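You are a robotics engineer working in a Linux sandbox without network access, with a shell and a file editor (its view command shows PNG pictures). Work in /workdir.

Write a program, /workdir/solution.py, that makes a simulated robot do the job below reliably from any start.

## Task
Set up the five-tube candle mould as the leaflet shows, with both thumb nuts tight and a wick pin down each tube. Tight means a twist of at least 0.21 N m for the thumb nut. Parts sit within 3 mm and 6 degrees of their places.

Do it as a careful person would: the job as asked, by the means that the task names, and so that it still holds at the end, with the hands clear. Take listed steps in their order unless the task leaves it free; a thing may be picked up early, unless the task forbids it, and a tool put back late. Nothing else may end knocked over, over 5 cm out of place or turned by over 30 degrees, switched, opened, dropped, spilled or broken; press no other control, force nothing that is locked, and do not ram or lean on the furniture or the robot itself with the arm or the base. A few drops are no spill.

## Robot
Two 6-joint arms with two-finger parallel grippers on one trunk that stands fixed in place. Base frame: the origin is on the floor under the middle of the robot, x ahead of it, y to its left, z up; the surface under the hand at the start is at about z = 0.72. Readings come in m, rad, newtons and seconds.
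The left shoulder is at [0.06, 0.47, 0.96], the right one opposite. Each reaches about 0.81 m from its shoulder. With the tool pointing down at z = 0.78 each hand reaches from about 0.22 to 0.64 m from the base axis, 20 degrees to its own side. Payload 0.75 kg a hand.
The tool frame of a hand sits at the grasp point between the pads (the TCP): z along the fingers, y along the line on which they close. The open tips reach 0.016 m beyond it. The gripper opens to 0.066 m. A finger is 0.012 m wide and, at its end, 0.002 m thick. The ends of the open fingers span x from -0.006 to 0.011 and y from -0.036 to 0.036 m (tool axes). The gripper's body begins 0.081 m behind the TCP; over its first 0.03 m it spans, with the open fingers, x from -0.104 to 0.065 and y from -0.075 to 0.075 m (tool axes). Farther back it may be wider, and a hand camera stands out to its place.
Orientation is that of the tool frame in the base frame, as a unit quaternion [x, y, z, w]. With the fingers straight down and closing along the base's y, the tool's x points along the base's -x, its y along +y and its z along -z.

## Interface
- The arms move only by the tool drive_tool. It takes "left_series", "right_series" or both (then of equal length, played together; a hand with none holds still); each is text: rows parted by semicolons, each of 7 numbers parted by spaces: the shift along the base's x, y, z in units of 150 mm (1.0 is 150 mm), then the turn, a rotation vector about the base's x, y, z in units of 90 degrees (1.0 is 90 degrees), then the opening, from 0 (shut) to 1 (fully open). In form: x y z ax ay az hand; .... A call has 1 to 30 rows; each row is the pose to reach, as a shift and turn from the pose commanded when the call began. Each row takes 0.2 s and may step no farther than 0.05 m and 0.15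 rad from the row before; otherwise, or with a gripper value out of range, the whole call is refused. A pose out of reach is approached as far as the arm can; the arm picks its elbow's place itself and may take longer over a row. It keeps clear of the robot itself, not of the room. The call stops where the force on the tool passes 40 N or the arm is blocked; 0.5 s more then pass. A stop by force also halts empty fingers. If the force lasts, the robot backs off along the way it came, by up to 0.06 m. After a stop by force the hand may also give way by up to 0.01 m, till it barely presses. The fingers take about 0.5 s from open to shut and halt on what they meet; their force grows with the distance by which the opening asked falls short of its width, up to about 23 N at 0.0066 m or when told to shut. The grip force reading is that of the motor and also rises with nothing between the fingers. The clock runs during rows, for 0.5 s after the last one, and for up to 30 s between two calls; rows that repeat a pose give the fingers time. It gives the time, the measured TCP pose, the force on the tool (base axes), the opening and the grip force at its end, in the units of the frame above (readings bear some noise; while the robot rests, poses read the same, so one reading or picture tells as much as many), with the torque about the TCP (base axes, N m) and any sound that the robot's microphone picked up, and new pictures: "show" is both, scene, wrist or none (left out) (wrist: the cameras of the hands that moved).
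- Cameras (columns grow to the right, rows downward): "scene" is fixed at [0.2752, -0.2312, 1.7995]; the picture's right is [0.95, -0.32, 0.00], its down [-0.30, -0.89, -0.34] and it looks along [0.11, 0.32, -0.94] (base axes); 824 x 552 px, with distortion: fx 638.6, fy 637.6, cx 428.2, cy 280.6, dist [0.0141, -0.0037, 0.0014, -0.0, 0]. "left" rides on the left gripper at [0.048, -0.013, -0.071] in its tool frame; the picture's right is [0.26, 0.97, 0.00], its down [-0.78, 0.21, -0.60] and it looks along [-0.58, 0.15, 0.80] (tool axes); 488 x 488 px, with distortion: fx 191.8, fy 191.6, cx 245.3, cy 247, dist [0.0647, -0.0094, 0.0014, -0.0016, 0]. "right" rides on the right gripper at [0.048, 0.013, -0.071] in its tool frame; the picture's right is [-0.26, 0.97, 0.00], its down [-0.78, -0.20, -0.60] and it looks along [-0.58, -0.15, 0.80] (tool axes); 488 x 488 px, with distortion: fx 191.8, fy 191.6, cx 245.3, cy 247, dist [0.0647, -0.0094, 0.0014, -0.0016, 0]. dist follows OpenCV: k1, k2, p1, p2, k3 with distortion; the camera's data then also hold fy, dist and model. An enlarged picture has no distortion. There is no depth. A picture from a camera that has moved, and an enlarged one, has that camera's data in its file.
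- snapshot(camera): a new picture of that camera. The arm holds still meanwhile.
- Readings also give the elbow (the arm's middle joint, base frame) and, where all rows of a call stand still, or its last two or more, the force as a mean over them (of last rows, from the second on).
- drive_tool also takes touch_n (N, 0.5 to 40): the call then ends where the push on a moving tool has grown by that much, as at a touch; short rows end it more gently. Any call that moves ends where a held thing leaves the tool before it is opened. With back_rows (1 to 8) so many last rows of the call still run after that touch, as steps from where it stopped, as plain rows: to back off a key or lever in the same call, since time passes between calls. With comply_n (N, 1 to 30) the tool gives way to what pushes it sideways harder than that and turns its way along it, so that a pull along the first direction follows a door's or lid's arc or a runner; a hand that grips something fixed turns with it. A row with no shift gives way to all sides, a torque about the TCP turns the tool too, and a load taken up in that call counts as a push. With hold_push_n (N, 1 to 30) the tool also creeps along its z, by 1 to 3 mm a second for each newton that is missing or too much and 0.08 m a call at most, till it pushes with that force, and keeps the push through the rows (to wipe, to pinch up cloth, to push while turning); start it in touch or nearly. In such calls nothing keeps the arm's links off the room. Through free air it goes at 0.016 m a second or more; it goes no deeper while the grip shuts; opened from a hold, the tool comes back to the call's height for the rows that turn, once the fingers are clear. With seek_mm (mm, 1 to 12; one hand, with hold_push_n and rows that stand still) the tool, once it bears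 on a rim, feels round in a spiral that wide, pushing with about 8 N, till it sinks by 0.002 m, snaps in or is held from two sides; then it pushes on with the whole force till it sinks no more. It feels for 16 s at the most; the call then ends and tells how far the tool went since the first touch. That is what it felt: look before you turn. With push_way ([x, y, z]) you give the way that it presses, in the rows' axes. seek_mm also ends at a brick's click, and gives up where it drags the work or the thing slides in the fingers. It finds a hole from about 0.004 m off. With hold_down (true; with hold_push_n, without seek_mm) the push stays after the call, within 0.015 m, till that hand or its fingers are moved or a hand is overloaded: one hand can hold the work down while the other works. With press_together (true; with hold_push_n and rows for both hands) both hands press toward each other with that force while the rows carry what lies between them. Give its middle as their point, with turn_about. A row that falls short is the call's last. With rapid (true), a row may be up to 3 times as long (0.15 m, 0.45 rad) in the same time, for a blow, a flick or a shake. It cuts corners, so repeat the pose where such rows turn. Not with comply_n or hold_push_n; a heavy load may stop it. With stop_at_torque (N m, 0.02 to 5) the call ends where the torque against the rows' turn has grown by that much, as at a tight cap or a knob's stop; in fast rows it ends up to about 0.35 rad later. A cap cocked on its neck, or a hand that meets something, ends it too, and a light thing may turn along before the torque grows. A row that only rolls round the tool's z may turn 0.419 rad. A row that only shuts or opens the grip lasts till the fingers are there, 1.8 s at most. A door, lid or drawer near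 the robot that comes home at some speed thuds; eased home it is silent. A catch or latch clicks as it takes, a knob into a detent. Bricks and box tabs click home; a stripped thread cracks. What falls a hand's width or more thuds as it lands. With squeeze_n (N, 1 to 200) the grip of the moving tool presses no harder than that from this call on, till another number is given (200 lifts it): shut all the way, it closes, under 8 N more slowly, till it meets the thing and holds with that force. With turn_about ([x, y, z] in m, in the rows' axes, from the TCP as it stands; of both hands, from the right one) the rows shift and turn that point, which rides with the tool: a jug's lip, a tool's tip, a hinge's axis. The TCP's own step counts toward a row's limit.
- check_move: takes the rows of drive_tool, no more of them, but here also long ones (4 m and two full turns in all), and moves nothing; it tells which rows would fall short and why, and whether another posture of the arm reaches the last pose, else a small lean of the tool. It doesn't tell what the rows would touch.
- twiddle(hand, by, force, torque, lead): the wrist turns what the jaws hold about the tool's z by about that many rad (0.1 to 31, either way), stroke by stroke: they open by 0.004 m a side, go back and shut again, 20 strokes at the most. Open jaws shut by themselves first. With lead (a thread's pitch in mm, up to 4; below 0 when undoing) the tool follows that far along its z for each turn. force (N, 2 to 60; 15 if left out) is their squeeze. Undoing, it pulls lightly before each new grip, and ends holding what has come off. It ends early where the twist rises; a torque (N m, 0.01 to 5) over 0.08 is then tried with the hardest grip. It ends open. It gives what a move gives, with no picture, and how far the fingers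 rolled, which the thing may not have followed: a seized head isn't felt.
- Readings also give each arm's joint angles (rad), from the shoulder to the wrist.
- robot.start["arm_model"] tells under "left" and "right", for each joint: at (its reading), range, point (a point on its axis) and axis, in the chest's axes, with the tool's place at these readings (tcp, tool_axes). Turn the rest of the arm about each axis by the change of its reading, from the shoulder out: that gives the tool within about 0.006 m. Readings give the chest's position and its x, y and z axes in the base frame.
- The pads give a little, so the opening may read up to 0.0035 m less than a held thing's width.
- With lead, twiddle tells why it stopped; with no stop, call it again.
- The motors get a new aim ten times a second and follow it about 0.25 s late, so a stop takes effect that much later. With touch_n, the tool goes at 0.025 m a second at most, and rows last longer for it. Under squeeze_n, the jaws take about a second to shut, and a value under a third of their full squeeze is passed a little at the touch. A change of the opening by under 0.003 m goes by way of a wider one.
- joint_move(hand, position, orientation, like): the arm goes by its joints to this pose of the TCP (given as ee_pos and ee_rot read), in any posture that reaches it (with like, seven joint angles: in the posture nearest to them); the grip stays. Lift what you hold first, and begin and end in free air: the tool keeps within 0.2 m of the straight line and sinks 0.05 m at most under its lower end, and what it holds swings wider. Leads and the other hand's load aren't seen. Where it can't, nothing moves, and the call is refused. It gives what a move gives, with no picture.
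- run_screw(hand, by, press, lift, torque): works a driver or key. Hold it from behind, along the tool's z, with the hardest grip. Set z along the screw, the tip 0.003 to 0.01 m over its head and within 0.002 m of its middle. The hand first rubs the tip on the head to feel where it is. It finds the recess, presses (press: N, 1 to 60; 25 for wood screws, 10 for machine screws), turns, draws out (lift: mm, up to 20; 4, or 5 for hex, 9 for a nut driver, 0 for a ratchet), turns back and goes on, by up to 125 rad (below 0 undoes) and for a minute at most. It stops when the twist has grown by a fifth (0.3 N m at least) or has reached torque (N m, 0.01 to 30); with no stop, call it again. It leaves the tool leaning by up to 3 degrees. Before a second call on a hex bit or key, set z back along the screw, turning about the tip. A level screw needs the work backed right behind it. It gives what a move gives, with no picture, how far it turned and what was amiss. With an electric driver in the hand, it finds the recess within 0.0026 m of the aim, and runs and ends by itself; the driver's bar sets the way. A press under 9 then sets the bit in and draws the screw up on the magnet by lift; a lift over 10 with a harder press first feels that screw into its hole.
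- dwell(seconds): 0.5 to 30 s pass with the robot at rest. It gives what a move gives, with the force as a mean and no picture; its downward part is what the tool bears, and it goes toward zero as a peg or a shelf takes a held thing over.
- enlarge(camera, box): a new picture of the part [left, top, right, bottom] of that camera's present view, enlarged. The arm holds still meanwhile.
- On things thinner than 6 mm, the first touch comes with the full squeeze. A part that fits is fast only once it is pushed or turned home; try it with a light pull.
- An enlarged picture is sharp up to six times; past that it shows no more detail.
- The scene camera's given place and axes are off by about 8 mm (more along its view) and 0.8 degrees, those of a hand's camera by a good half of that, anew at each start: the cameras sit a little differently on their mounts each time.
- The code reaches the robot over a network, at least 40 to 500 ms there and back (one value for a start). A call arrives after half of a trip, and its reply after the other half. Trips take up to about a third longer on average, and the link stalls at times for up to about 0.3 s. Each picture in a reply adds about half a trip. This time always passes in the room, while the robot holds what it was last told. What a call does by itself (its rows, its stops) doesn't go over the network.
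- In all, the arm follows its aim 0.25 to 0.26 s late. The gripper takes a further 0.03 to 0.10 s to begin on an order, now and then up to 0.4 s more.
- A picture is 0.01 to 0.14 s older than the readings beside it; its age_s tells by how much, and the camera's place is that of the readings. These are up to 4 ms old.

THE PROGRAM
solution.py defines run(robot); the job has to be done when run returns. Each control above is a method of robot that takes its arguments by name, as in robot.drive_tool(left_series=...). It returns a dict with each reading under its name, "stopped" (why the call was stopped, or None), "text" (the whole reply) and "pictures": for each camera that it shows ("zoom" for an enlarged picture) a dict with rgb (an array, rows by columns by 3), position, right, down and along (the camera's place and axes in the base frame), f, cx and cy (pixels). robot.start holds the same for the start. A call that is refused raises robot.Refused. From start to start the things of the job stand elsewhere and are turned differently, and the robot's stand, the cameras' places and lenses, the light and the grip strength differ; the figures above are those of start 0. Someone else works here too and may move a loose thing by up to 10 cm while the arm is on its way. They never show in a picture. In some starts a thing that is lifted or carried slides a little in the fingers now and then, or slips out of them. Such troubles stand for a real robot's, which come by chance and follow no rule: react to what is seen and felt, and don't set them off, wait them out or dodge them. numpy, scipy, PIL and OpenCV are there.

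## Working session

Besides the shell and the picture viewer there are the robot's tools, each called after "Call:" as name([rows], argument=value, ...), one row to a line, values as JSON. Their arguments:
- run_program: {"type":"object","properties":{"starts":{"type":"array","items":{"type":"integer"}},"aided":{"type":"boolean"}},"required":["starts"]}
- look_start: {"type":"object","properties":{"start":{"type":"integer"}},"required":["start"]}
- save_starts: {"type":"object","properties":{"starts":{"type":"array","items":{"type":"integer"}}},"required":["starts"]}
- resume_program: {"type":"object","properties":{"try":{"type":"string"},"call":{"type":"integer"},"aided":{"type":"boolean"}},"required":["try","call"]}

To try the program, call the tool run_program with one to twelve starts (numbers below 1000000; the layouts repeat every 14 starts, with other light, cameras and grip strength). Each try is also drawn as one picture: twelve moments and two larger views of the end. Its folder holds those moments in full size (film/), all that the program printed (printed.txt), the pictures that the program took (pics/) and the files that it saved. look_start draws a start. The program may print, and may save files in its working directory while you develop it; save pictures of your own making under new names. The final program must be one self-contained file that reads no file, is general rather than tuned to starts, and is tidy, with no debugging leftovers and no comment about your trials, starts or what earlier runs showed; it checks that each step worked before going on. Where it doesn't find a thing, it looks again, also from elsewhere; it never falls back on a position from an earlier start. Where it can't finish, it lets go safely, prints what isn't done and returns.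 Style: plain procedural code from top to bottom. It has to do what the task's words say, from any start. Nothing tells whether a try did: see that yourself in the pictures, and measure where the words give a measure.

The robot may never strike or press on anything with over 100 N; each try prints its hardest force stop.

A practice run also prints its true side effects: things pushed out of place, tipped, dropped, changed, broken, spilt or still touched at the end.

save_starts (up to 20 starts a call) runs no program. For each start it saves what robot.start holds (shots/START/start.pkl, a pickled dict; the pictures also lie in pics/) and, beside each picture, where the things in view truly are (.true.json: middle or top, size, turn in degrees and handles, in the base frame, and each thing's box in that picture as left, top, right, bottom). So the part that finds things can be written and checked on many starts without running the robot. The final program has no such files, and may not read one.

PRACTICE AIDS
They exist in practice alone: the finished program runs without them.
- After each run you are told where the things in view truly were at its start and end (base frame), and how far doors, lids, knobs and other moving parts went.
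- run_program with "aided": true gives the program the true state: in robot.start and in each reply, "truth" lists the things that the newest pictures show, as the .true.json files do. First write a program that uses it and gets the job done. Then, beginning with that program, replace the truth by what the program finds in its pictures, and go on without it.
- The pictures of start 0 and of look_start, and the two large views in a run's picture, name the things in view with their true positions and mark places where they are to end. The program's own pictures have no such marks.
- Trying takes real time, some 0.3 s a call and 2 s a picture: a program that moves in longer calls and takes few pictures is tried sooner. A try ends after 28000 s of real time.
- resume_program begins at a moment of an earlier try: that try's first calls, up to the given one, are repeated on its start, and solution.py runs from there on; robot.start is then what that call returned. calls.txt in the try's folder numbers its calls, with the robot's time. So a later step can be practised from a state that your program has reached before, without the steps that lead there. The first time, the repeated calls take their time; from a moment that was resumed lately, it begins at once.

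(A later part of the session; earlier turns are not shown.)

```bash
cd /workdir && cat src/40_robot.py src/45_move.py src/50_find.py
```

```text
# ---------------------------------------------------------------- readings and pictures

def call(control, **arguments):
    reply = getattr(WORLD["robot"], control)(**arguments)
    WORLD["readings"].update(reply)
    return reply


def camera_pose(data):
    T = shift(*np.array(data["position"]) * 1000)
    T[:3, :3] = Rotation.from_matrix(np.c_[data["right"], data["down"], data["along"]]).as_matrix()
    return T


def read_joints(hand):
    """The motors' angles, sharpened by the finer reading of the tool's position."""
    readings = WORLD["readings"]
    q = np.delete(readings[hand + "_joint angles"], 2)
    T = shift(*np.array(readings[hand + "_ee_pos"]) * 1000)
    T[:3, :3] = Rotation.from_quat(readings[hand + "_ee_rot"]).as_matrix()
    weight = np.array([20, 20, 20, 1500, 1500, 1500])
    J = jacobian(hand, q) * weight[:, None]
    return q + np.linalg.solve(J.T @ J + 2500 ** 2 * np.eye(6), J.T @ (to_vector(inv(forward(hand, q)) @ T) * weight))


def joints(hand):
    """The calibrated joint angles."""
    return read_joints(hand) + ARM[hand]["offset"]


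def tool_pose(hand):
    return forward(hand, joints(hand))


def hand_camera(hand, read):
    arm = ARM[hand]
    return forward(hand, read + arm["offset"]) @ arm["mount"] @ arm["remount"]


def finger_gap(hand):
    return WORLD["readings"][hand + "_finger_gap"] * 1000


def set_up(robot):
    start = robot.start
    THINGS.clear()
    WORLD.clear()
    WORLD.update(robot=robot, readings=dict(start), table=720.0, scene=camera_pose(start["pictures"]["scene"]))
    chest = np.round(start["chest position"], 3) * 1000
    for hand in HANDS:
        model = start["arm_model"][hand]
        shoulder, elbow, wrist, tcp = (np.array(p) * 1000 + chest for p in
                                       (model["point"][1], model["point"][3], model["point"][5], model["tcp"]))
        upper = elbow - shoulder
        outward = turn("z", SIDE[hand] * model["at"][0])[:3, 0]
        arm = ARM[hand] = {"shoulder": shoulder, "upper": norm(upper), "fore": norm(wrist - elbow),
                           "hand": norm(tcp - wrist), "crook": np.arctan2(upper @ outward, upper[2]) - model["at"][1],
                           "offset": np.zeros(6), "remount": np.eye(4), "slack": np.zeros(6),
                           "gap": FULL_GAP, "held": None, "parked": False}
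        arm["aim"] = read_joints(hand)
        arm["mount"] = inv(forward(hand, arm["aim"])) @ camera_pose(start["pictures"][hand])


def limb(a, b, radius):
    corners = radius * np.array([(x, y, z) for x in (-1, 1) for y in (-1, 1) for z in (-1, 1)])
    return hull(np.vstack([a + corners, b + corners]))


def robot_screens(camera):
    """The parts of the robot that may hide something from a camera, as pose, solids and margin."""
    screens = []
    for hand in HANDS:
        elbow, wrist, tool = links(hand, joints(hand))
        solids = [hull(piece) for piece in hand_pieces(finger_gap(hand))]
        if camera == hand:
            screens.append((tool, solids[:4], 1.2))
        else:
            limbs = [limb(elbow[:3, 3], wrist[:3, 3], 32), limb(ARM[hand]["shoulder"], elbow[:3, 3], 36)]
            screens += [(tool, solids, 4), (np.eye(4), limbs, 4)]
    return screens


def enlarged(camera, box):
    data = call("enlarge", camera=camera, box=[int(round(v)) for v in box])["pictures"]["zoom"]
    pic = {"rgb": data["rgb"], "f": data["f"], "centre": np.array([data["cx"], data["cy"]]) - 0.5,
           "pose": WORLD["scene"], "screens": robot_screens(camera)}
    if camera in HANDS:
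        arm = ARM[camera]
        pic["read"] = inverse(camera, camera_pose(data) @ inv(arm["mount"]))
        pic["tool"] = forward(camera, pic["read"] + arm["offset"])
        pic["pose"] = hand_camera(camera, pic["read"])
    return pic


def lens_pixels(camera, points):
    """Where points lie in a camera's plain picture, and that picture's size."""
    lens = WORLD["robot"].start["pictures"][camera]
    pose = WORLD["scene"] if camera == "scene" else hand_camera(camera, read_joints(camera))
    Q = apply(inv(pose), points)
    xy = np.clip(Q[:, :2] / np.maximum(Q[:, 2:], 1.0), -1.4, 1.4)
    k1, k2 = lens.get("dist", (0, 0))[:2]
    r2 = (xy ** 2).sum(1, keepdims=True)
    return xy * (1 + k1 * r2 + k2 * r2 ** 2) * lens["f"] + [lens["cx"], lens["cy"]], np.array(lens["rgb"].shape[1::-1])


def look_at(camera, points, margin):
    """A picture enlarged as far as it still shows the points with margin mm round them."""
    around = margin * np.vstack([np.eye(3), -np.eye(3)])
    pixels, size = lens_pixels(camera, (np.reshape(points, (-1, 1, 3)) + around).reshape(-1, 3))
    pixels = np.clip(pixels, 0, size)
    half = size / 2 * np.clip((np.ptp(pixels, axis=0) / size).max(), 1 / 6, 1.0 if camera == "scene" else 0.72)
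    middle = np.clip((pixels.min(0) + pixels.max(0)) / 2, half, size - half)
    return enlarged(camera, np.r_[middle - half, middle + half])


def points_of(kind, T):
    return apply(T, outline(SHAPES[kind], np.array([0.0, 500.0, 0.0]))[:, :3])


def mosaic(camera, points, across):
    """One sharp picture of the points, joined from enlarged tiles that are brought to one exposure."""
    pixels, size = lens_pixels(camera, points)
    plain = call("snapshot", camera=camera)["pictures"][camera]["rgb"]
    span, tiles = size / across * 1.1, []
    for cell in np.unique(pixels * across // size, axis=0):
        if ((cell >= 0) & (cell < across)).all():
            corner = cell / (across - 1) * (size - span)
            left, top, right, bottom = np.r_[corner, corner + span].astype(int)
            tile = enlarged(camera, (left, top, right, bottom))
            gain = np.median(plain[top:bottom, left:right]) / max(np.median(tile["rgb"]), 1)
            tiles.append(dict(tile, rgb=cv2.convertScaleAbs(tile["rgb"], alpha=gain)))
    return joined(tiles)


def joined(tiles):
    f = np.mean([t["f"] for t in tiles])
    low = np.min([-t["centre"] * f / t["f"] for t in tiles], 0)
    high = np.max([(t["rgb"].shape[1::-1] - t["centre"]) * f / t["f"] for t in tiles], 0)
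    size = tuple(int(v) for v in high - low)
    rgb = np.zeros(size[::-1] + (3,), np.uint8)
    for t in tiles:
        M = np.c_[np.eye(2) * f / t["f"], -t["centre"] * f / t["f"] - low]
        covered = cv2.warpAffine(np.ones(t["rgb"].shape[:2], np.uint8), M, size, flags=cv2.INTER_NEAREST) > 0
        rgb[covered] = cv2.warpAffine(t["rgb"], M, size, flags=cv2.INTER_CUBIC, borderMode=cv2.BORDER_REPLICATE)[covered]
    return dict(tiles[-1], rgb=rgb, f=f, centre=-low)


# ---------------------------------------------------------------- moving
# The joints sag under the arm's weight and stick within a band about their command. Each arm keeps
# "aim", the motor angles it should now have, and "slack", the side of that band each joint is on.

def droop(hand, q):
    """How far each joint's command must lead against gravity, and half the width of its friction band."""
    elbow, wrist, tool = links(hand, np.vstack([q, q + 1e-4 * np.eye(6)]))
    energy = 9.81e-3 * (0.9 * elbow[:, 2, 3] + 0.41 * wrist[:, 2, 3] + 0.75 * (tool @ [-20, 0, -110, 1])[:, 2])
    load = (energy[1:] - energy[0]) / 1e-4
    return (np.array([0, 2.5 * load[1] - 2, -10.5, 12 * load[3], 11 * load[4], 0]) / 1000,
            np.array([4, 2.5 + 1.25 * abs(load[1]), 5.2, 1.2, 0.8, 3]) / 1000)


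def aimed_pose(hand):
    return forward(hand, ARM[hand]["aim"] + ARM[hand]["offset"])


def take_bearings(hand):
    """Reckon the next move from where the arm is read to be."""
    ARM[hand]["aim"] = read_joints(hand)


def drive(hand, path, **options):
    """Run through a series of joint angles. Gives why the robot stopped short, or None."""
    arm = ARM[hand]
    commands = []
    for q in np.vstack([arm["aim"], path - arm["offset"]]):
        arm["slack"] = np.clip(arm["slack"] + (q - arm["aim"]) / 0.0005, -1, 1)
        arm["aim"] = q
        lead, band = droop(hand, q)
        commands.append(forward(hand, q + lead + arm["slack"] * band))
    for first in range(0, len(path), 30):
        origin, rows = commands[first], []
        for T in commands[first + 1:first + 31]:
            row = np.r_[(T - origin)[:3, 3] / 150, to_vector(T @ inv(origin))[3:] / (np.pi / 2), arm["gap"] / FULL_GAP]
            rows.append(" ".join("%.6f" % v for v in row))
        stopped = call("drive_tool", **{hand + "_series": "; ".join(rows)}, **options)["stopped"]
        if stopped:
            take_bearings(hand)
            return stopped
    return None


def eased(rows):
    """Fractions of a way that would take so many rows at full pace, with a gentle start and end."""
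    n = int(np.ceil(rows + 1e-6))
    steps = np.r_[0.4, np.ones(n - 1), 0.5, 0.15] if n > 1 else np.ones(1)
    return np.cumsum(steps) / steps.sum()


def slide(hand, goal, pace, **options):
    """Move the tool in a straight line, pace mm a row."""
    start = aimed_pose(hand)
    way = to_vector(inv(start) @ goal)
    poses = [start @ to_pose(way * s) for s in eased(max(norm(way[:3]) / pace, norm(way[3:]) / 0.08))]
    return drive(hand, inverse(hand, np.array(poses)), **options)


def go(hand, goal, pace=25):
    """A straight move through free air."""
    take_bearings(hand)
    stopped = slide(hand, goal, pace)
    if stopped:
        raise Trouble("the %s arm was stopped: %s" % (hand, stopped))


def level_miss(tool, goal, points):
    return (apply(goal, points) - apply(tool, points))[:, :2]


def height_over(hand, goal, points):
    return (apply(tool_pose(hand), points) - apply(goal, points))[:, 2].mean()


def step_down(hand, goal, points, height, within):
    """Sink to a height over the goal while the wrist, whose joints stick least, keeps points of the tool in line."""
    take_bearings(hand)
    q = joints(hand)
    miss = level_miss(forward(hand, q), goal, points)
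    if norm(miss, axis=1).max() > within:
        J = np.array([(miss - level_miss(T, goal, points)).ravel() for T in forward(hand, q + 1e-4 * np.eye(6)[3:])]) / 1e-4
        q[3:] += 0.85 * np.linalg.solve(J @ J.T + np.diag([400, 400, 4000]), J @ miss.ravel())
    tool = forward(hand, q)
    drop = (apply(tool, points) - apply(goal, points))[:, 2].mean() - height
    return slide(hand, shift(z=-drop * (drop > 0.7)) @ tool, 4)


def line_up(hand, goal, points, height, within):
    """Come down to a height over the goal, with points of the tool straight over their places."""
    go(hand, shift(z=height + 9) @ goal, 8)
    if norm(level_miss(tool_pose(hand), goal, points).mean(0)) > 1.8:
        go(hand, shift(z=height + 5) @ goal, 8)
    for _ in range(14):
        step_down(hand, goal, points, height, within)
        if norm(level_miss(tool_pose(hand), goal, points), axis=1).max() < within and height_over(hand, goal, points) < height + 1:
            return


def lower(hand, goal, points, heights):
    """Go down by way of these heights over the goal till something bears. Gives the height reached."""
    for height in heights:
        if step_down(hand, goal, points, height, 0.6) or height_over(hand, goal, points) > height + 2.5:
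            break
    return height_over(hand, goal, points)


def grip(hand, gap, **options):
    """Set the fingers' opening, and give the opening that they reach."""
    arm = ARM[hand]
    arm["gap"] = min(gap, FULL_GAP)
    drive(hand, np.tile(arm["aim"] + arm["offset"], (2, 1)), **options)
    return finger_gap(hand)


def lowest(poses, gap, load=()):
    """Height over the table of the lowest point of a hand and its load, for each tool pose."""
    points = np.vstack(hand_pieces(gap) + [np.reshape(load, (-1, 3))])
    return (poses[..., 2, :3] @ points.T).min(-1) + poses[..., 2, 3] - WORLD["table"]


def raised(poses, gap, load=()):
    """The tool poses, lifted as far as needed to pass over everything on the table."""
    return shift(z=np.maximum(CLEAR_HEIGHT - lowest(poses, gap, load), 0)) @ poses


def load_points(hand):
    held = ARM[hand]["held"]
    return points_of(held["kind"], held["in_hand"]) if held else ()


def rise(hand):
    now = tool_pose(hand)
    goal = raised(now, ARM[hand]["gap"], load_points(hand))
    if goal[2, 3] > now[2, 3] + 6:
        go(hand, goal)


def travel(hand, goal):
    """Rise clear, and swing to the goal or to the clear pose straight above it."""
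    rise(hand)
    take_bearings(hand)
    gap, load = ARM[hand]["gap"], load_points(hand)
    start, end = joints(hand), inverse(hand, raised(goal, gap, load))
    path = inverse(hand, raised(forward(hand, np.linspace(start, end, 60)), gap, load))
    path = np.vstack([start, np.clip(path, JOINT_LOW + ARM[hand]["offset"], JOINT_HIGH + ARM[hand]["offset"])])
    poses = forward(hand, path)
    steps = np.array([to_vector(D) for D in inv(poses[:-1]) @ poses[1:]])
    rows = np.r_[0, np.cumsum(np.maximum(norm(steps[:, :3], axis=1) / 28, norm(steps[:, 3:], axis=1) / 0.1))]
    at = eased(rows[-1]) * rows[-1]
    stopped = drive(hand, np.array([np.interp(at, rows, angles) for angles in path.T]).T)
    if stopped:
        raise Trouble("the %s arm was stopped: %s" % (hand, stopped))
    ARM[hand]["parked"] = False


def park(hand):
    """Fold the arm in beside the trunk, out of the scene camera's view of the table."""
    if not ARM[hand]["parked"]:
        travel(hand, shift(60, -200 * SIDE[hand], 1000) @ turn("z", SIDE[hand] * np.pi / 2) @ DOWN)
        ARM[hand]["parked"] = True


# ---------------------------------------------------------------- finding things on the table

COUNT = {"base": 1, "trough": 1, "bar": 1, "rack": 1, "block": 1, "cup": 4, "seal": 5, "nut": 2, "tube": 5, "pin": 5}

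# Range of hue (degrees) and of saturation by which a kind of thing is known.
COLOURS = {"base": (170, 300, 0.0, 0.6), "trough": (80, 175, 0.07, 1), "bar": (255, 335, 0.05, 1),
           "rack": (10, 70, 0.0, 1), "block": (10, 70, 0.0, 1), "cup": (0, 45, 0.0, 1), "seal": (335, 375, 0.4, 1),
           "pin": (195, 250, 0.2, 1), "nut": (34, 75, 0.0, 1), "tube": (0, 360, 0.0, 0.3)}

# The ways a thing can rest: its pose over a point of the table, and the height of its clearest edges.
RESTS = {kind: [(np.eye(4), height)] for kind, height in (
    ("base", 16), ("trough", 22), ("bar", 22), ("rack", 20), ("block", 50), ("cup", 35), ("seal", 30), ("nut", 12),
    ("tube", 80))}
RESTS["pin"] = [(shift(z=4), 126)]


def colour_mask(rgb, kind):
    low, high, pale, strong = COLOURS[kind]
    hue, saturation, value = cv2.split(cv2.cvtColor(rgb.astype("f4") / 255, cv2.COLOR_RGB2HSV))
    tinted = ((hue - low) % 360 <= high - low) & (saturation >= pale) & (saturation <= strong) & (value > 0.02)
    washed_out = (value > 0.93) & (saturation < 0.1) & (kind in ("bar", "nut", "rack", "block"))
    return tinted | washed_out | (value < 0.6) & (saturation < 0.1) & (value > 0.02) & (kind == "base")


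def top_view(pic, z, step):
    """The picture laid onto a level plane (rows along x, columns along y), and the points of its pixels."""
    x, y = np.meshgrid(np.arange(130, 880, step), np.arange(-600, 680, step), indexing="ij")
    points = np.dstack([x, y, np.full(x.shape, z)])
    pixel = norm(points[len(x) // 2].mean(0) - pic["pose"][:3, 3]) / pic["f"]
    smooth = cv2.GaussianBlur(pic["rgb"], (0, 0), max(0.3, 0.35 * step / pixel))
    return cv2.remap(smooth, project(pic, points).astype("f4"), None, cv2.INTER_LINEAR), points


def candidates(pic, kind, rest, height, known, n):
    """The n likeliest poses of a thing that rests in the given way, by edges that no known thing explains."""
    form, z = SHAPES[kind], WORLD["table"] + height
    step = 2.5 if COUNT[kind] == 1 else 1.0
    view, points = top_view(pic, z, step)
    field = edge_directions(view, 0.7)
    for thing in known:
        edges = visible_edges(pic, SHAPES[thing["kind"]], thing["pose"])
        ends = np.stack([apply(thing["pose"], edges[:, :3] + s * edges[:, 3:]) for s in (-2, 2)], 1)
        cells = (onto_plane(pic, project(pic, ends), z) - points[0, 0])[..., 1::-1] / step
        cv2.polylines(field, list(cells.round().astype("i4")), False, (0, 0), 2)
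    edges = outline(form, apply(inv(rest), [0, 0, 1000.0]) + 0.01)
    edges = edges[np.abs(apply(rest, edges[:, :3])[:, 2] - height) < 5.5]
    half = int(np.abs(apply(rest, edges[:, :3])[:, :2]).max() * 1.25 / step) + 2
    if COUNT[kind] == 1:
        yaws = np.arange(90) * (4 if kind in ("rack", "block") else 2)
    else:
        yaws = [0] if abs(rest[2, 2]) > 0.9 else np.arange(60) * 6
    colour = colour_mask(view, kind).astype("f4")
    best, best_yaw = np.full(colour.shape, -1, "f4"), np.zeros(colour.shape)
    for yaw in np.multiply(yaws, DEG):
        T = turn("z", yaw) @ rest
        cells = (apply(T, edges[:, :3])[:, :2] / step + half).round().astype("i4")
        dx, dy = (edges[:, 3:] @ T[:2, :3].T).T
        kernel = np.zeros((3, 2 * half + 1, 2 * half + 1), "f4")
        np.add.at(kernel[0], tuple(cells.T), (dx * dx - dy * dy) / len(cells))
        np.add.at(kernel[1], tuple(cells.T), -2 * dx * dy / len(cells))
        cv2.fillConvexPoly(kernel[2], cv2.convexHull(cells[:, ::-1].copy()), 1)
        share = cv2.filter2D(colour, -1, kernel[2] / kernel[2].sum())
        votes = sum(cv2.filter2D(field[..., i], -1, kernel[i]) for i in (0, 1)) * np.minimum(0.3 + 1.4 * share, 1)
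        best_yaw[votes > best] = yaw
        best = np.maximum(best, votes)
    peaks = np.argwhere((best == maximum_filter(best, 15)) & (best > 0.25))
    peaks = sorted(map(tuple, peaks), key=lambda p: -best[p])[:n]
    return [shift(*points[p][:2], WORLD["table"]) @ turn("z", best_yaw[p]) @ rest for p in peaks]


def of_kind(kind):
    return [t for t in THINGS if t["kind"] == kind]


def loose(kind=None):
    return [t for t in THINGS if t["slot"] is None and kind in (None, t["kind"])]


def besides(thing):
    return [t for t in THINGS if t is not thing]


def base_pose():
    return of_kind("base")[0]["pose"]


def mould_shape():
    return merged([(t["kind"], t["seat"]) for t in THINGS if t["slot"] is not None])


def set_base(pose):
    for thing in THINGS:
        if thing["slot"] is not None:
            thing["pose"] = pose @ thing["seat"]


def overlaps(kind, pose):
    """Whether a thing at this pose would reach into a known one."""
    points = points_of(kind, pose)
    for other in THINGS:
        if (kind, other["kind"]) not in (("tube", "rack"), ("rack", "tube")):
            local = apply(inv(other["pose"]), points) + [0, 0, 3]
            if any(((local @ s[:, :3].T + s[:, 3]).max(1) < -2).sum() > 3 for s in SHAPES[other["kind"]]["solids"]):
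                return True
    return False


def rest_doubt(kind, pose, across, up):
    """How far the pose of a thing that rests on the table may be off."""
    lean = 1.0 if kind == "pin" else 0.15
    spin = 8 if kind == "nut" else 1.5
    middle = shift(*points_of(kind, pose).mean(0))
    return spread(across, across, up, lean, lean, spin, inv(pose) @ middle)


def take_stock(pic):
    """Check the loose things that the picture should show, and search it for those that are missing."""
    for thing in loose():
        form = SHAPES[thing["kind"]]
        if len(visible_edges(pic, form, thing["pose"], besides(thing))) > 0.45 * len(form["edges"]):
            found = fit([pic], form, thing["pose"], rest_doubt(thing["kind"], thing["pose"], 2.5, 1.5), besides(thing), 8)
            thing["pose"] = found["pose"]
            if found["score"] < 0.48:
                THINGS[:] = besides(thing)
    for kind, count in COUNT.items():
        for rest, height in RESTS[kind]:
            if len(of_kind(kind)) < count:
                fits = [fit([pic], SHAPES[kind], T, rest_doubt(kind, T, 2, 2.5), THINGS, 8)
                        for T in candidates(pic, kind, rest, height, THINGS, count + 7)]
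                for found in sorted(fits, key=lambda f: -f["score"]):
                    if len(of_kind(kind)) < count and found["score"] > 0.48 and not overlaps(kind, found["pose"]):
                        THINGS.append({"kind": kind, "pose": found["pose"], "slot": None})


def table_points():
    x, y = np.meshgrid(np.arange(190, 780, 15), np.arange(-480, 570, 15))
    return np.c_[x.ravel(), y.ravel(), np.full(x.size, WORLD["table"] + 20)]


def overview():
    for hand in HANDS:
        park(hand)
    WORLD["overview"] = mosaic("scene", table_points(), 3)
    return WORLD["overview"]


def survey():
    take_stock(overview())
```

```bash
cd /workdir && cat src/60_calibrate.py src/70_plan.py
```

```text
# ---------------------------------------------------------------- calibrating on the mould base
# The unknowns are the base's place and turn, and for each arm six joint offsets and the camera's seat.

ARM_SPREAD = np.r_[np.array([1.2, 0.5, 0.8, 3, 0.8, 3]) * DEG, 5, 5, 5, np.full(3, 0.35 * DEG)]


def calibration_views(hand, base, n):
    """Joint angles, well above the table, from which the hand's camera sees the base in the most varied ways."""
    q = np.random.default_rng(0).uniform(JOINT_LOW + 0.1, JOINT_HIGH - 0.1, (150000, 6))
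    tool = forward(hand, q)
    seen = (inv(tool @ ARM[hand]["mount"]) @ base @ [0, 0, 30, 1])[:, :3]
    height = lowest(tool, FULL_GAP)
    usable = ((height > CLEAR_HEIGHT + 25) & (height < 300) & (tool[:, 0, 3] > 210) & (tool[:, 0, 3] < 580)
              & (np.abs(tool[:, 1, 3]) < 480) & (tool[:, 2, 2] < -0.72)
              & (np.abs(seen[:, 0]) < 0.4 * seen[:, 2]) & (np.abs(seen[:, 1] + 0.35 * seen[:, 2]) < 0.22 * seen[:, 2]))
    chosen = np.flatnonzero(usable)[:400]
    gains = []
    for i in chosen:
        J = adjoint(inv(base) @ tool[i]) @ np.c_[jacobian(hand, q[i]), np.eye(6)] * ARM_SPREAD
        J = np.c_[J, np.eye(6)[:, [0, 1, 2, 5]] * [10, 10, 10, 0.02]] * np.array([1, 1, 1, 150, 150, 150])[:, None]
        gains.append(J.T @ J * (800 / norm(seen[i])) ** 2)
    known, views = np.eye(16), []
    for _ in range(min(n, len(gains))):
        best = np.linalg.slogdet(known + gains)[1].argmax()
        known = known + gains[best]
        gains[best] = gains[best] * 0
        views.append(q[chosen[best]])
    return sorted(views, key=lambda view: view[5])


def solve_calibration(sightings, base):
    """Set the arms' calibration from sightings of the base and the fingertips, and give the base's pose."""
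    scale = np.r_[15, 15, 8, 2 * DEG, ARM_SPREAD, ARM_SPREAD]
    terms = []
    for hand, what, pic, found in sightings:
        in_camera = inv(pic["pose"]) @ found["pose"]
        cov = inv(found["info"] + 1e-6 * np.eye(6)) + spread(0.25, 0.25, 0.25, 0.06, 0.06, 0.06, inv(in_camera))
        terms.append((hand, what, pic["read"], in_camera, inv(np.linalg.cholesky(cov))))

    def adopt(x):
        x = x * scale
        for hand, part in zip(HANDS, (x[4:16], x[16:])):
            ARM[hand].update(offset=part[:6], remount=to_pose(part[6:]))
        return base @ shift(*x[:3]) @ turn("z", x[3])

    def misfit(x):
        pose, rows = adopt(x), [x]
        for hand, what, read, in_camera, weight in terms:
            arm = ARM[hand]
            camera = inv(pose) @ hand_camera(hand, read) if what == "base" else arm["mount"] @ arm["remount"]
            miss = weight @ to_vector(camera @ in_camera)
            rows.append(miss / (1 + miss @ miss / 40) ** 0.25)
        return np.concatenate(rows)

    return adopt(least_squares(misfit, np.zeros(len(scale)), method="lm", ftol=1e-4).x)


def calibrate():
    """Find the base, then learn from views of it where the hands and the three cameras truly are."""
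    pic = overview()
    guesses = candidates(pic, "base", np.eye(4), 16, [], 4)
    fits = [fit([pic], SHAPES["base"], T, spread(5, 5, 12, 1, 1, 1.5)) for T in guesses]
    if not fits or max(f["score"] for f in fits) < 0.45:
        raise Trouble("the mould base is not in sight")
    first = base = guesses[np.argmax([f["score"] for f in fits])]
    sightings = []
    for hand in HANDS:
        ARM[hand]["gap"], good = 50.0, 0
        for q in calibration_views(hand, base, 7):
            travel(hand, forward(hand, q))
            pic = look_at(hand, points_of("base", base), 40 if good < 2 else 20)
            doubt = spread(10, 10, 10, 3, 3, 3, inv(base) @ pic["pose"]) * (1 if good < 2 else 0.4)
            found = fit([pic], SHAPES["base"], base, doubt, draws=60)
            if found["score"] > 0.42:
                sightings.append((hand, "base", pic, found))
                good += 1
            if sum(s[:2] == (hand, "tips") for s in sightings) < 3:
                tips = fingertips(finger_gap(hand))
                pic = dict(look_at(hand, apply(tool_pose(hand), tips["edges"][:, :3]), 5), screens=[])
                found = fit([pic], tips, pic["tool"], spread(5, 5, 5, 0.4, 0.4, 0.4), draws=40)
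                if found["score"] > 0.55:
                    sightings.append((hand, "tips", pic, found))
            base = solve_calibration(sightings, first)
        park(hand)
        if good < 4:
            raise Trouble("the %s hand's camera can't make out the mould base" % hand)
    WORLD["table"] = base[2, 3]
    pic = look_at("scene", points_of("base", base), 40)
    found = fit([pic], SHAPES["base"], base, spread(12, 12, 12, 1, 1, 1), draws=60)
    WORLD["scene"] = base @ inv(found["pose"]) @ WORLD["scene"]
    THINGS.append({"kind": "base", "pose": base, "slot": 0, "seat": np.eye(4)})


# ---------------------------------------------------------------- planning how to take and set a part
# For each part: where along the base it goes and at what height, how far it slides into its seat,
# its width between the fingers, and the height on it at which the pads take it.

PARTS = {
    "seal": {"slots": SOCKETS, "seat": 10, "depth": 6, "width": 26, "hold": 15.5},
    "tube": {"slots": SOCKETS, "seat": 28, "depth": 12, "width": 24, "hold": 62},
    "trough": {"slots": (0,), "seat": 102, "depth": 46, "width": 48, "hold": 11},
    "bar": {"slots": (0,), "seat": 112, "depth": 36, "width": 18, "hold": 17},
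    "nut": {"slots": POSTS, "seat": 134, "depth": 14, "width": 27.5, "hold": 8},
    "pin": {"slots": SOCKETS, "seat": 29, "depth": 105, "width": 13, "hold": 114},
}
PAD = np.array([3.0, 0.0, 10.0])
TAKE_ROOM, LEAVE_ROOM = 14, 7


def slot_pose(kind, slot):
    return base_pose() @ shift(slot, 0, PARTS[kind]["seat"])


def grasps(kind):
    """Tool poses in the part's frame that take it, and how awkward each is."""
    hold = PARTS[kind]["hold"]
    if COUNT[kind] == 1:
        rolls = range(-32, 33, 8) if kind == "bar" else range(-12, 13, 4)
        ways = [(x, tilt, roll) for x in (-20, 0, 20) for tilt in range(-42, 43, 7) for roll in rolls]
    else:
        ways = [(0, tilt, 0) for tilt in range(-48, 49, 6)]
    x, tilt, roll = np.array(ways, float).T
    height = hold + np.abs(tilt) / 30 + np.abs(roll) / 4 * (kind == "trough")
    poses = shift(x, 0, height) @ turn("x", roll * DEG) @ turn("y", tilt * DEG) @ DOWN @ shift(*-PAD)
    return poses, (x / 10) ** 2 + (tilt / 20) ** 2 + np.abs(roll) / 4


def spins(kind):
    return turn("z", np.arange(0, 360, 180 if COUNT[kind] == 1 else 10) * DEG)


def clearance(hand, tool, gap, things):
    """The gap between the hand or forearm at each tool pose and the things on the table."""
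    pieces = hand_pieces(gap)
    solids, corners = [hull(piece) for piece in pieces], np.vstack(pieces)
    points = np.vstack([points_of(t["kind"], t["pose"]) for t in things])
    points = points[np.unique(points // 3, axis=0, return_index=True)[1]]
    points = points[points[:, 2] > WORLD["table"] + 5]
    tall = points[points[:, 2] > WORLD["table"] + 100]
    elbows, wrists, _ = links(hand, inverse(hand, tool))
    gaps = []
    for T, elbow, wrist in zip(tool, elbows[:, :3, 3], wrists[:, :3, 3]):
        local = apply(inv(T), points)
        local = local[(np.abs(local - [-19, 0, -92]) < [105, 95, 128]).all(1)]
        gap = min((local @ s[:, :3].T + s[:, 3]).max(1).min(initial=20) for s in solids)
        along = np.clip((tall - wrist) @ (elbow - wrist) / norm(elbow - wrist) ** 2, 0, 1)
        forearm = norm(tall - wrist - np.outer(along, elbow - wrist), axis=1).min() - 45
        body = apply(T, corners[corners[:, 2] < -65]) - [0, 0, WORLD["table"]]
        leaflet = (max(660, T[0, 3] + 20) + 0.7 * body[:, 2] - body[:, 0]).min()
        gaps.append(min(gap, forearm, leaflet, (body[:, 2].min() - 24) / 2))
    return np.array(gaps)


def pose_costs(hand, tool, kind, grasp, room, things):
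    """How bad each tool pose is for reach and clearance; infinite where it won't do."""
    gap = PARTS[kind]["width"] + room
    high = raised(tool, gap, points_of(kind, inv(grasp)))
    q, q_high = inverse(hand, tool), inverse(hand, shift(z=10) @ high)
    reach = np.minimum(joint_room(hand, q), joint_room(hand, q_high))
    usable = (reach > 0.02) & (np.abs(q - q_high).max(1) < 1.5) & (lowest(tool, gap) > 0.5)
    costs = np.full(len(tool), np.inf)
    if usable.any():
        free = clearance(hand, tool[usable], gap, things)
        cramped = np.maximum(9 - free, 0) ** 2 / 6 + 8 * np.maximum(0.25 - reach[usable], 0)
        costs[usable] = np.where(free > 0.5, cramped + 0.1 * np.abs(q[usable][:, [3, 5]]).sum(1), np.inf)
    return costs


def plan(thing, target, source=None, later=()):
    """The best way for one hand to carry a part to a target pose, also with things that come later in place."""
    kind, best, things = thing["kind"], {"cost": np.inf}, besides(thing) + list(later)
    source = thing["pose"] if source is None else source
    poses, awkward = grasps(kind)
    for i in np.argsort(awkward):
        for hand in HANDS:
            if awkward[i] < best["cost"]:
                take, leave = source @ spins(kind) @ poses[i], target @ spins(kind) @ poses[i]
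                if (joint_room(hand, inverse(hand, leave)) > 0).any():
                    taking = pose_costs(hand, take, kind, poses[i], TAKE_ROOM, things)
                    if awkward[i] + taking.min() < best["cost"]:
                        leaving = pose_costs(hand, shift(z=3) @ leave, kind, poses[i], LEAVE_ROOM, things)
                        cost = awkward[i] + taking.min() + leaving.min()
                        if cost < best["cost"]:
                            best = {"cost": cost, "hand": hand, "take": take[taking.argmin()], "leave": leave[leaving.argmin()]}
    return best


def nearest_hand(pose):
    return min(HANDS, key=lambda hand: norm(pose[:2, 3] - ARM[hand]["shoulder"][:2]))


def free_spots(thing, hands, n):
    """Poses on bare table, well clear of other things, that the given hands reach most easily."""
    kind, step = thing["kind"], 5.0
    view, points = top_view(WORLD["overview"], WORLD["table"], step)
    inside = (points[..., 0] > 205) & (points[..., 0] < 630) & (np.abs(points[..., 1] - 40) < 460)
    tint = np.diff(np.log(view + 4.0), axis=2)
    bare = inside & (norm(tint - np.median(tint[inside], 0), axis=2) < 0.2) & (view.max(2) > 15)
    low, tall = bare.astype("u1"), np.ones(bare.shape, "u1")
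    for other in besides(thing):
        corners = points_of(other["kind"], other["pose"])
        cells = cv2.convexHull(((corners - points[0, 0])[:, 1::-1] / step).round().astype("i4"))
        cv2.fillConvexPoly(tall if corners[:, 2].max() > WORLD["table"] + 60 else low, cells, 0)
    low, tall = (cv2.distanceTransform(mask, cv2.DIST_L2, 5) * step for mask in (low, tall))
    far = sum(np.maximum(np.abs(norm(points[..., :2] - ARM[hand]["shoulder"][:2], axis=2) - 410) - 110, 0) for hand in hands)
    spots = []
    for yaw in np.arange(0, 180, 15 if COUNT[kind] == 1 else 180) * DEG:
        footprint = np.zeros((61, 61), "u1")
        cells = (points_of(kind, turn("z", yaw))[:, 1::-1] / step + 30).round().astype("i4")
        cv2.fillConvexPoly(footprint, cv2.convexHull(cells), 1)
        to_low, to_tall = cv2.erode(low, footprint), cv2.erode(tall, footprint)
        merit = np.minimum(to_low, 45) + np.minimum(to_tall, 60) + np.minimum(tall, 115) - far / 2
        merit = np.where(np.minimum(to_low, to_tall) >= 20, merit - norm(points - thing["pose"][:3, 3], axis=2) / 50, -1e3)
        for cell in map(tuple, np.argwhere((merit == maximum_filter(merit, 9)) & (merit > -1e3))):
            spots.append((merit[cell], shift(*points[cell]) @ turn("z", yaw)))
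    return [pose for _, pose in sorted(spots, key=lambda spot: -spot[0])[:n]]


def plan_halt(thing, target, later=()):
    """The best way to set a part down on the table so that it can be taken from there to the target."""
    best = {"cost": np.inf}
    for spot in free_spots(thing, {nearest_hand(thing["pose"]), nearest_hand(target)}, 8):
        onward = plan(thing, target, spot, later)["cost"]
        if onward < best["cost"]:
            first = plan(thing, spot)
            if first["cost"] + onward < best["cost"]:
                best = dict(first, cost=first["cost"] + onward, spot=spot)
    return best
```

```bash
cd /workdir && cat src/80_handle.py src/90_run.py tools/dev.py tools/off.py tools/t_plan.py tools/mont.py; ls exp; ls runs/009_start13 | head -50
```

```text
# ---------------------------------------------------------------- taking and setting parts

def sight(hand, thing, doubt):
    """Fit a thing to a fresh picture of the hand's camera."""
    pic = look_at(hand, points_of(thing["kind"], thing["pose"]), 28)
    return fit([pic], SHAPES[thing["kind"]], thing["pose"], doubt, besides(thing))


def sight_mould(hand, near):
    """Measure where the mould stands, as this hand sees it."""
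    form, pose = mould_shape(), base_pose()
    points = apply(pose, form["edges"][:, :3])
    pic = look_at(hand, points[norm(points[:, :2] - near[:2, 3], axis=1) < 130], 10)
    found = fit([pic], form, pose, spread(2, 2, 0.7, 0.15, 0.15, 0.6), loose())
    if found["score"] < 0.35:
        raise Trouble("the mould is not where it was")
    set_base(upright(found["pose"] @ inv(pose) @ near) @ inv(upright(near)) @ pose)


def sight_held(hand):
    """Measure how the part lies in the fingers."""
    thing = ARM[hand]["held"]
    check_grip(hand)
    pic = look_at(hand, points_of(thing["kind"], tool_pose(hand) @ thing["in_hand"]), 25)
    doubt = spread(1.5, 0.4, 1.5, 1, 3, 1, inv(thing["in_hand"]) @ shift(*PAD))
    for widen, draws in ((1, 24), (16, 120)):
        found = fit([pic], SHAPES[thing["kind"]], pic["tool"] @ thing["in_hand"], doubt * widen, draws=draws)
        if found["score"] > 0.36:
            thing.update(pose=found["pose"], in_hand=inv(pic["tool"]) @ found["pose"])
            return
    raise Trouble("the %s can't be made out in the fingers" % thing["kind"])


def check_grip(hand):
    thing = ARM[hand]["held"]
    if finger_gap(hand) < PARTS[thing["kind"]]["width"] - 6:
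        ARM[hand]["held"] = None
        THINGS[:] = besides(thing)
        raise Trouble("the %s is not in the fingers" % thing["kind"])


def take(hand, thing, tool):
    """Pick a part up, looking for it again on the way down."""
    kind, arm = thing["kind"], ARM[hand]
    grasp, hold = inv(thing["pose"]) @ tool, apply(inv(thing["pose"]) @ tool, PAD)
    arm["gap"] = PARTS[kind]["width"] + TAKE_ROOM
    travel(hand, tool)
    for above, across in ((50, 4), (22, 1.5)):
        go(hand, shift(z=above + (kind == "tube") * 10) @ tool)
        found = sight(hand, thing, rest_doubt(kind, thing["pose"], across, 1))
        if found["score"] < 0.36:
            raise Trouble("the %s is not where it was" % kind)
        moved = apply(found["pose"], hold) - apply(tool, PAD)
        thing["pose"] = found["pose"]
        tool = found["pose"] @ grasp if COUNT[kind] == 1 else shift(*moved) @ tool
    line_up(hand, tool, [PAD], 0, 0.8)
    in_hand = inv(tool_pose(hand)) @ thing["pose"]
    grip(hand, 0)
    thing.update(slot=None, in_hand=shift(y=-apply(in_hand, hold)[1]) @ in_hand)
    arm["held"] = thing
    check_grip(hand)
    for above in (15, 35, 55) if kind == "pin" else (25,):
        go(hand, shift(z=above) @ tool, 8)
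    check_grip(hand)


def tool_for(hand, target, planned):
    """The tool pose nearest to the planned one that holds the part upright at the target."""
    thing = ARM[hand]["held"]
    yaw = yaw_of(inv(target) @ planned @ thing["in_hand"])
    if COUNT[thing["kind"]] == 1:
        yaw = np.pi * round(yaw / np.pi)
    return target @ turn("z", yaw) @ inv(thing["in_hand"])


def let_go(hand):
    thing, arm = ARM[hand]["held"], ARM[hand]
    tool = tool_pose(hand)
    thing["pose"] = tool @ thing["in_hand"]
    grip(hand, PARTS[thing["kind"]]["width"] + LEAVE_ROOM)
    arm["held"] = None
    slide(hand, shift(z=35) @ tool, 8)


def set_down(hand, spot, planned):
    """Stand the held part on the table."""
    travel(hand, planned)
    sight_held(hand)
    goal = tool_for(hand, spot, planned)
    go(hand, shift(z=15) @ goal)
    lower(hand, goal, [PAD], (8, 3, -1, -4))
    let_go(hand)


def lead_points(thing):
    """The points of the held part that enter first, in the tool's frame."""
    return apply(thing["in_hand"], [(x, 0, 0) for x in (POSTS if COUNT[thing["kind"]] == 1 else [0])])


def bring_over(hand, slot, planned):
    """Hold the part true just over its seat, and give the tool pose that seats it."""
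    thing = ARM[hand]["held"]
    kind, depth = thing["kind"], PARTS[thing["kind"]]["depth"]
    go(hand, shift(z=depth + 22) @ tool_for(hand, slot_pose(kind, slot), planned), 20)
    sight_held(hand)
    sight_mould(hand, shift(z=depth) @ slot_pose(kind, slot))
    goal = tool_for(hand, slot_pose(kind, slot), planned)
    line_up(hand, goal, lead_points(thing), depth + 2, 0.6 if COUNT[kind] == 1 else 0.4)
    return goal


def set_in(hand, slot, planned):
    """Put the held part into its seat in the mould, and see that it sits there."""
    thing = ARM[hand]["held"]
    kind, depth = thing["kind"], PARTS[thing["kind"]]["depth"]
    travel(hand, planned)
    sight_held(hand)
    for _ in range(3):
        goal = bring_over(hand, slot, planned)
        heights = np.r_[depth - 2, np.linspace(depth - 6, 0, 1 + depth // 10), -4]
        if lower(hand, goal, lead_points(thing), heights) < 2.5 or kind == "nut":
            break
    if kind == "nut":
        screw_down(hand, goal)
    let_go(hand)
    thing["pose"] = goal @ thing["in_hand"]
    found = sight(hand, thing, spread(1, 1, 2, 1, 1, 1))
    thing.update(slot=slot, pose=found["pose"], seat=inv(base_pose()) @ found["pose"])


def screw_down(hand, goal):
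    for _ in range(4):
        r = call("twiddle", hand=hand, by=31, lead=1.25, torque=0.3)
        print(r["text"][:600])
        take_bearings(hand)
        print("z over goal", tool_pose(hand)[2, 3] - goal[2, 3])
        if r["stopped"]:
            break


# ---------------------------------------------------------------- the job

def use(hand):
    park(HANDS[hand == "left"])


def open_slots(kind):
    taken = [t["slot"] for t in of_kind(kind)]
    return sorted((s for s in PARTS[kind]["slots"] if s not in taken), key=lambda s: slot_pose(kind, s)[1, 3])


def shift_on_table(thing, way):
    use(way["hand"])
    take(way["hand"], thing, way["take"])
    set_down(way["hand"], way["spot"], way["leave"])


def fit_one(kind):
    """Bring one more part of this kind into the mould, or at least nearer to it."""
    pairs = list(zip(sorted(loose(kind), key=lambda t: t["pose"][1, 3]), open_slots(kind)))
    if not pairs:
        raise Trouble("no %s is in sight" % kind)
    way, thing, slot = min(((plan(t, slot_pose(kind, s)), t, s) for t, s in pairs), key=lambda p: p[0]["cost"])
    if way["cost"] > 10:
        halt = plan_halt(thing, slot_pose(kind, slot))
        if halt["cost"] + 3 < way["cost"]:
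            return shift_on_table(thing, halt)
    if way["cost"] == np.inf:
        raise Trouble("no hand can bring the %s to its place" % kind)
    use(way["hand"])
    take(way["hand"], thing, way["take"])
    set_in(way["hand"], slot, way["leave"])


def lay_ready():
    """Move the trough and the bar clear while the hands can still get at them past the tubes."""
    later = [{"kind": "tube", "pose": slot_pose("tube", slot)} for slot in SOCKETS]
    for thing in loose("trough") + loose("bar"):
        target = slot_pose(thing["kind"], 0)
        cost = plan(thing, target, later=later)["cost"]
        if cost > 10:
            halt = plan_halt(thing, target, later)
            if halt["cost"] < cost:
                shift_on_table(thing, halt)
        later.append({"kind": thing["kind"], "pose": target})


def run(robot):
    set_up(robot)
    calibrate()
    survey()
    troubles = 0
    for kind in PARTS:
        if kind == "tube":
            lay_ready()
        while open_slots(kind):
            try:
                fit_one(kind)
            except Trouble as trouble:
                print("Trouble:", trouble)
                troubles += 1
                if troubles > 2 or any(ARM[hand]["held"] for hand in HANDS):
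                    return
                survey()
    for hand in HANDS:
        park(hand)


# ================================================================ DEV ONLY
import time, pickle, traceback, os
np.set_printoptions(precision=2, suppress=True, linewidth=220)
cv2.setNumThreads(1)
DEV = dict(n=0, calls=0, log=None, last=None, depth=0)
_print = print
def log(*a):
    DEV['log'].write('%4d %6.1f ' % (DEV['calls'], WORLD.get('readings', {}).get('t', 0)) + '  ' * DEV['depth'] + ' '.join(str(x) for x in a) + '\n'); DEV['log'].flush()
def print(*a):
    log('PRINT', *a); _print(*(str(x)[:100] for x in a))
def v6(T): return to_vector(T) * [1, 1, 1, 57.3, 57.3, 57.3]
def brief(x):
    if isinstance(x, dict) and 'kind' in x: return '%s@%s' % (x['kind'], x['pose'][:3, 3].round(0))
    if isinstance(x, np.ndarray) and x.shape == (4, 4): return '%s/%.0f' % (x[:3, 3].round(1), min(lean_of(x), np.pi - lean_of(x)) / DEG)
    if isinstance(x, dict): return '{%s}' % ' '.join('%s=%s' % (k, brief(v)) for k, v in x.items() if k in ('cost', 'hand', 'spot', 'score'))
    if isinstance(x, float): return '%.2f' % x
    if isinstance(x, (list, tuple, np.ndarray)) and len(x) > 6: return '[%d]' % len(x)
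    if isinstance(x, (list, tuple)): return '(%s)' % ' '.join(map(brief, x))
    return str(x)
def traced(name):
    f = globals().get(name)
    if f is None: return
    def g(*a, **k):
        log('>' + name, *map(brief, a)); DEV['depth'] += 1
        try: r = f(*a, **k)
        finally: DEV['depth'] -= 1
        if r is not None: log('<' + name, brief(r))
        return r
    globals()[name] = g
_call = call
def call(control, **k):
    r = _call(control, **k); DEV['calls'] += 1
    if control in ('drive_tool', 'twiddle', 'dwell'):
        h = k.get('hand') or ('left' if 'left_series' in k else 'right' if 'right_series' in k else DEV.get('h', 'left')); DEV['h'] = h
        A, T = aimed_pose(h), tool_pose(h)
        snd = [l for l in r['text'].replace('. ', '\n').split('\n') if any(w in l.lower() for w in ('sound', 'click', 'thud', 'crack', 'heard'))]
        log('  .', control[:2], h[0], T[:3, 3].round(1), 'e', (T - A)[:3, 3].round(1), v6(T @ inv(A))[3:].round(1), 'F', np.array(r[h + '_contact_force']).round(0), 'Mz', r[h + '_moment'][2], 'g %.1f' % finger_gap(h), r['stopped'] or '', *snd)
    return r
_fit = fit
def fit(pics, form, prior, cov, others=(), draws=24):
    r = _fit(pics, form, prior, cov, others, draws); pic = pics[0]
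    if pic['rgb'].shape[1] < 900:
        DEV['n'] += 1; z = 1.5
        im = cv2.resize(pic['rgb'][..., ::-1], None, fx=z, fy=z, interpolation=cv2.INTER_CUBIC)
        for u in project(pic, apply(r['pose'], visible_edges(pic, form, r['pose'], others)[:, :3])):
            cv2.circle(im, tuple(int(v) for v in np.round(((u + .5) * z - .5) * 16)), 12, (0, 255, 255), -1, cv2.LINE_AA, 4)
        cv2.putText(im, '%d %.2f' % (DEV['n'], r['score']), (4, 26), 0, .9, (255, 0, 255), 2)
        cv2.imwrite('f%03d.jpg' % DEV['n'], im, [1, 85])
        pickle.dump(dict(pic={k: v for k, v in pic.items() if k != 'smooth'}, form=form, prior=prior, cov=cov, others=list(others), draws=draws, result=r), DEV['fits'])
        log('  fit f%03d score %.2f n %d d' % (DEV['n'], r['score'], r['count']), v6(inv(prior) @ r['pose']).round(1))
    return r
for _n in 'calibrate survey take set_in set_down bring_over lower let_go sight_held sight_mould plan_halt screw_down lay_ready park check_seat recover stroke'.split(): traced(_n)
_fit_one = fit_one
def fit_one(*a):
    pickle.dump(dict(ARM=ARM, THINGS=THINGS, WORLD={k: v for k, v in WORLD.items() if k not in ('robot', 'readings', 'overview')}), open('state%04d.pkl' % DEV['calls'], 'wb'))
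    log('STEP', *a)
    return _fit_one(*a)
_run = run
def run(robot):
    DEV.update(log=open('log.txt', 'w'), fits=open('fits.pkl', 'wb'), n=0, calls=0, depth=0); t0 = time.time()
    try: globals().get('main', _run)(robot)
    except Exception: log(traceback.format_exc()); _print(traceback.format_exc()[-400:])
    for h in HANDS: log('CAL', h, ARM[h]['offset'] / DEG, v6(ARM[h]['remount']))
    for t in THINGS: log('THING', t['kind'], t['slot'], v6(t['pose']).round(1), v6(t['seat']).round(1) if t['slot'] is not None else '')
    _print('real %.0f cpu %.0f sim %.0f' % (time.time() - t0, time.process_time(), WORLD['readings']['t'])); DEV['fits'].close()
import os
os.environ['OMP_NUM_THREADS']=os.environ['OPENBLAS_NUM_THREADS']='1'
import glob,pickle,time,sys,json
exec(compile(''.join(open(f).read() for f in sorted(glob.glob('/workdir/src/*.py'))),'solution.py','exec'))
np.set_printoptions(precision=2,suppress=True,linewidth=200)
def tile(ims,cols):
    ims=list(ims); ims+=[ims[0]*0]*(-len(ims)%cols)
    return np.vstack([np.hstack(ims[i:i+cols]) for i in range(0,len(ims),cols)])
def draw(pic,items,others=(),z=1,col=(0,255,255),im=None):
    if im is None: im=cv2.resize(pic['rgb'][...,::-1],None,fx=z,fy=z,interpolation=cv2.INTER_CUBIC)
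    for sh,T in items:
        e=visible_edges(pic,sh,T,others)
        for u in project(pic,apply(T,e[:,:3])): cv2.circle(im,tuple(np.round(((u+.5)*z-.5)*16).astype(int)),12,col,-1,cv2.LINE_AA,4)
    return im
exec(open('tools/off.py').read())
import types
cv2.setNumThreads(1)
M=pickle.load(open('v/mos.pkl','rb')); ST=pickle.load(open('shots/0/start.pkl','rb'))
C=pickle.load(open('v/things.pkl','rb')) if os.path.exists('v/things.pkl') else {}
for s in M:
    set_up(types.SimpleNamespace(start=ST)); pic,tr=M[s]
    if s not in C:
        tb=[t for t in tr if t['name']=='mould base'][0]
        B=fit([pic],SHAPES['base'],candidates(pic,'base',np.eye(4),16,[],1)[0],spread(5,5,12,1,1,1.5))['pose']
        y=tb['yaw']*DEG; y+=np.pi*round((yaw_of(B)-y)/np.pi); U=shift(tb['centre'][0]*1000,tb['centre'][1]*1000,720)@turn('z',y); pic['pose']=U@inv(B)@pic['pose']
        THINGS.append(dict(kind='base',pose=U,slot=0,seat=np.eye(4))); take_stock(pic); C[s]=list(THINGS); pic.pop('smooth')
        e=[min(norm(t['pose'][:2,3]-np.array(u['centre'][:2])*1000) for t in THINGS) for u in tr]
        print(s,{k:len(of_kind(k)) for k in COUNT if len(of_kind(k))!=COUNT[k]},'max err %.1f'%max(e),'z',np.array([t['pose'][2,3]-720 for t in THINGS]).round(0))
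        pickle.dump(C,open('v/things.pkl','wb'))
C=pickle.load(open('v/things.pkl','rb'))
for s in C:
    THINGS[:]=C[s]; print('layout',s%14,end=': '); t0=time.time()
    for kind,P in PARTS.items():
        print(kind,end=' ')
        for slot in sorted(P['slots'],key=lambda x:slot_pose(kind,x)[1,3]):
            th=min(loose(kind),key=lambda t:t['pose'][1,3]); p=plan(th,slot_pose(kind,slot))
            print('%s%.0f/%.0f'%(p['hand'][0],lean_of(p['take']@DOWN)/DEG,p['cost']) if 'hand' in p else 'X',end=' ')
            th.update(pose=slot_pose(kind,slot),slot=slot)
    print('t %.0f'%(time.time()-t0))
import sys,cv2,numpy as np
out,cols,size=sys.argv[1],int(sys.argv[2]),int(sys.argv[3]); ims=[]
for f in sys.argv[4:]:
    im=cv2.imread(f); k=size/max(im.shape[:2]); im=cv2.resize(im,None,fx=k,fy=k,interpolation=cv2.INTER_AREA)
    cv2.putText(im,f.replace('runs/','').replace('start','')[-28:],(3,im.shape[0]-6),0,.45,(0,255,255),1); ims.append(im)
H=max(i.shape[0] for i in ims); ims=[cv2.copyMakeBorder(i,0,H-i.shape[0],0,size-i.shape[1],0) for i in ims]
ims+=[ims[0]*0]*(-len(ims)%cols)
cv2.imwrite(out,np.vstack([np.hstack(ims[i:i+cols]) for i in range(0,len(ims),cols)]))
base0.py
e1.py
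e2.py
e3.py
kin0.py
vis0.py
calls.txt
f001.jpg
f002.jpg
f003.jpg
f004.jpg
f005.jpg
f006.jpg
f007.jpg
f008.jpg
f009.jpg
f010.jpg
f011.jpg
f012.jpg
f013.jpg
f014.jpg
f015.jpg
f016.jpg
f017.jpg
f018.jpg
f019.jpg
f020.jpg
f021.jpg
f022.jpg
f023.jpg
f024.jpg
f025.jpg
f026.jpg
f027.jpg
f028.jpg
f029.jpg
film
film.png
fits.pkl
log.txt
pics
printed.txt
solution.py
state0061.pkl
state0086.pkl
```

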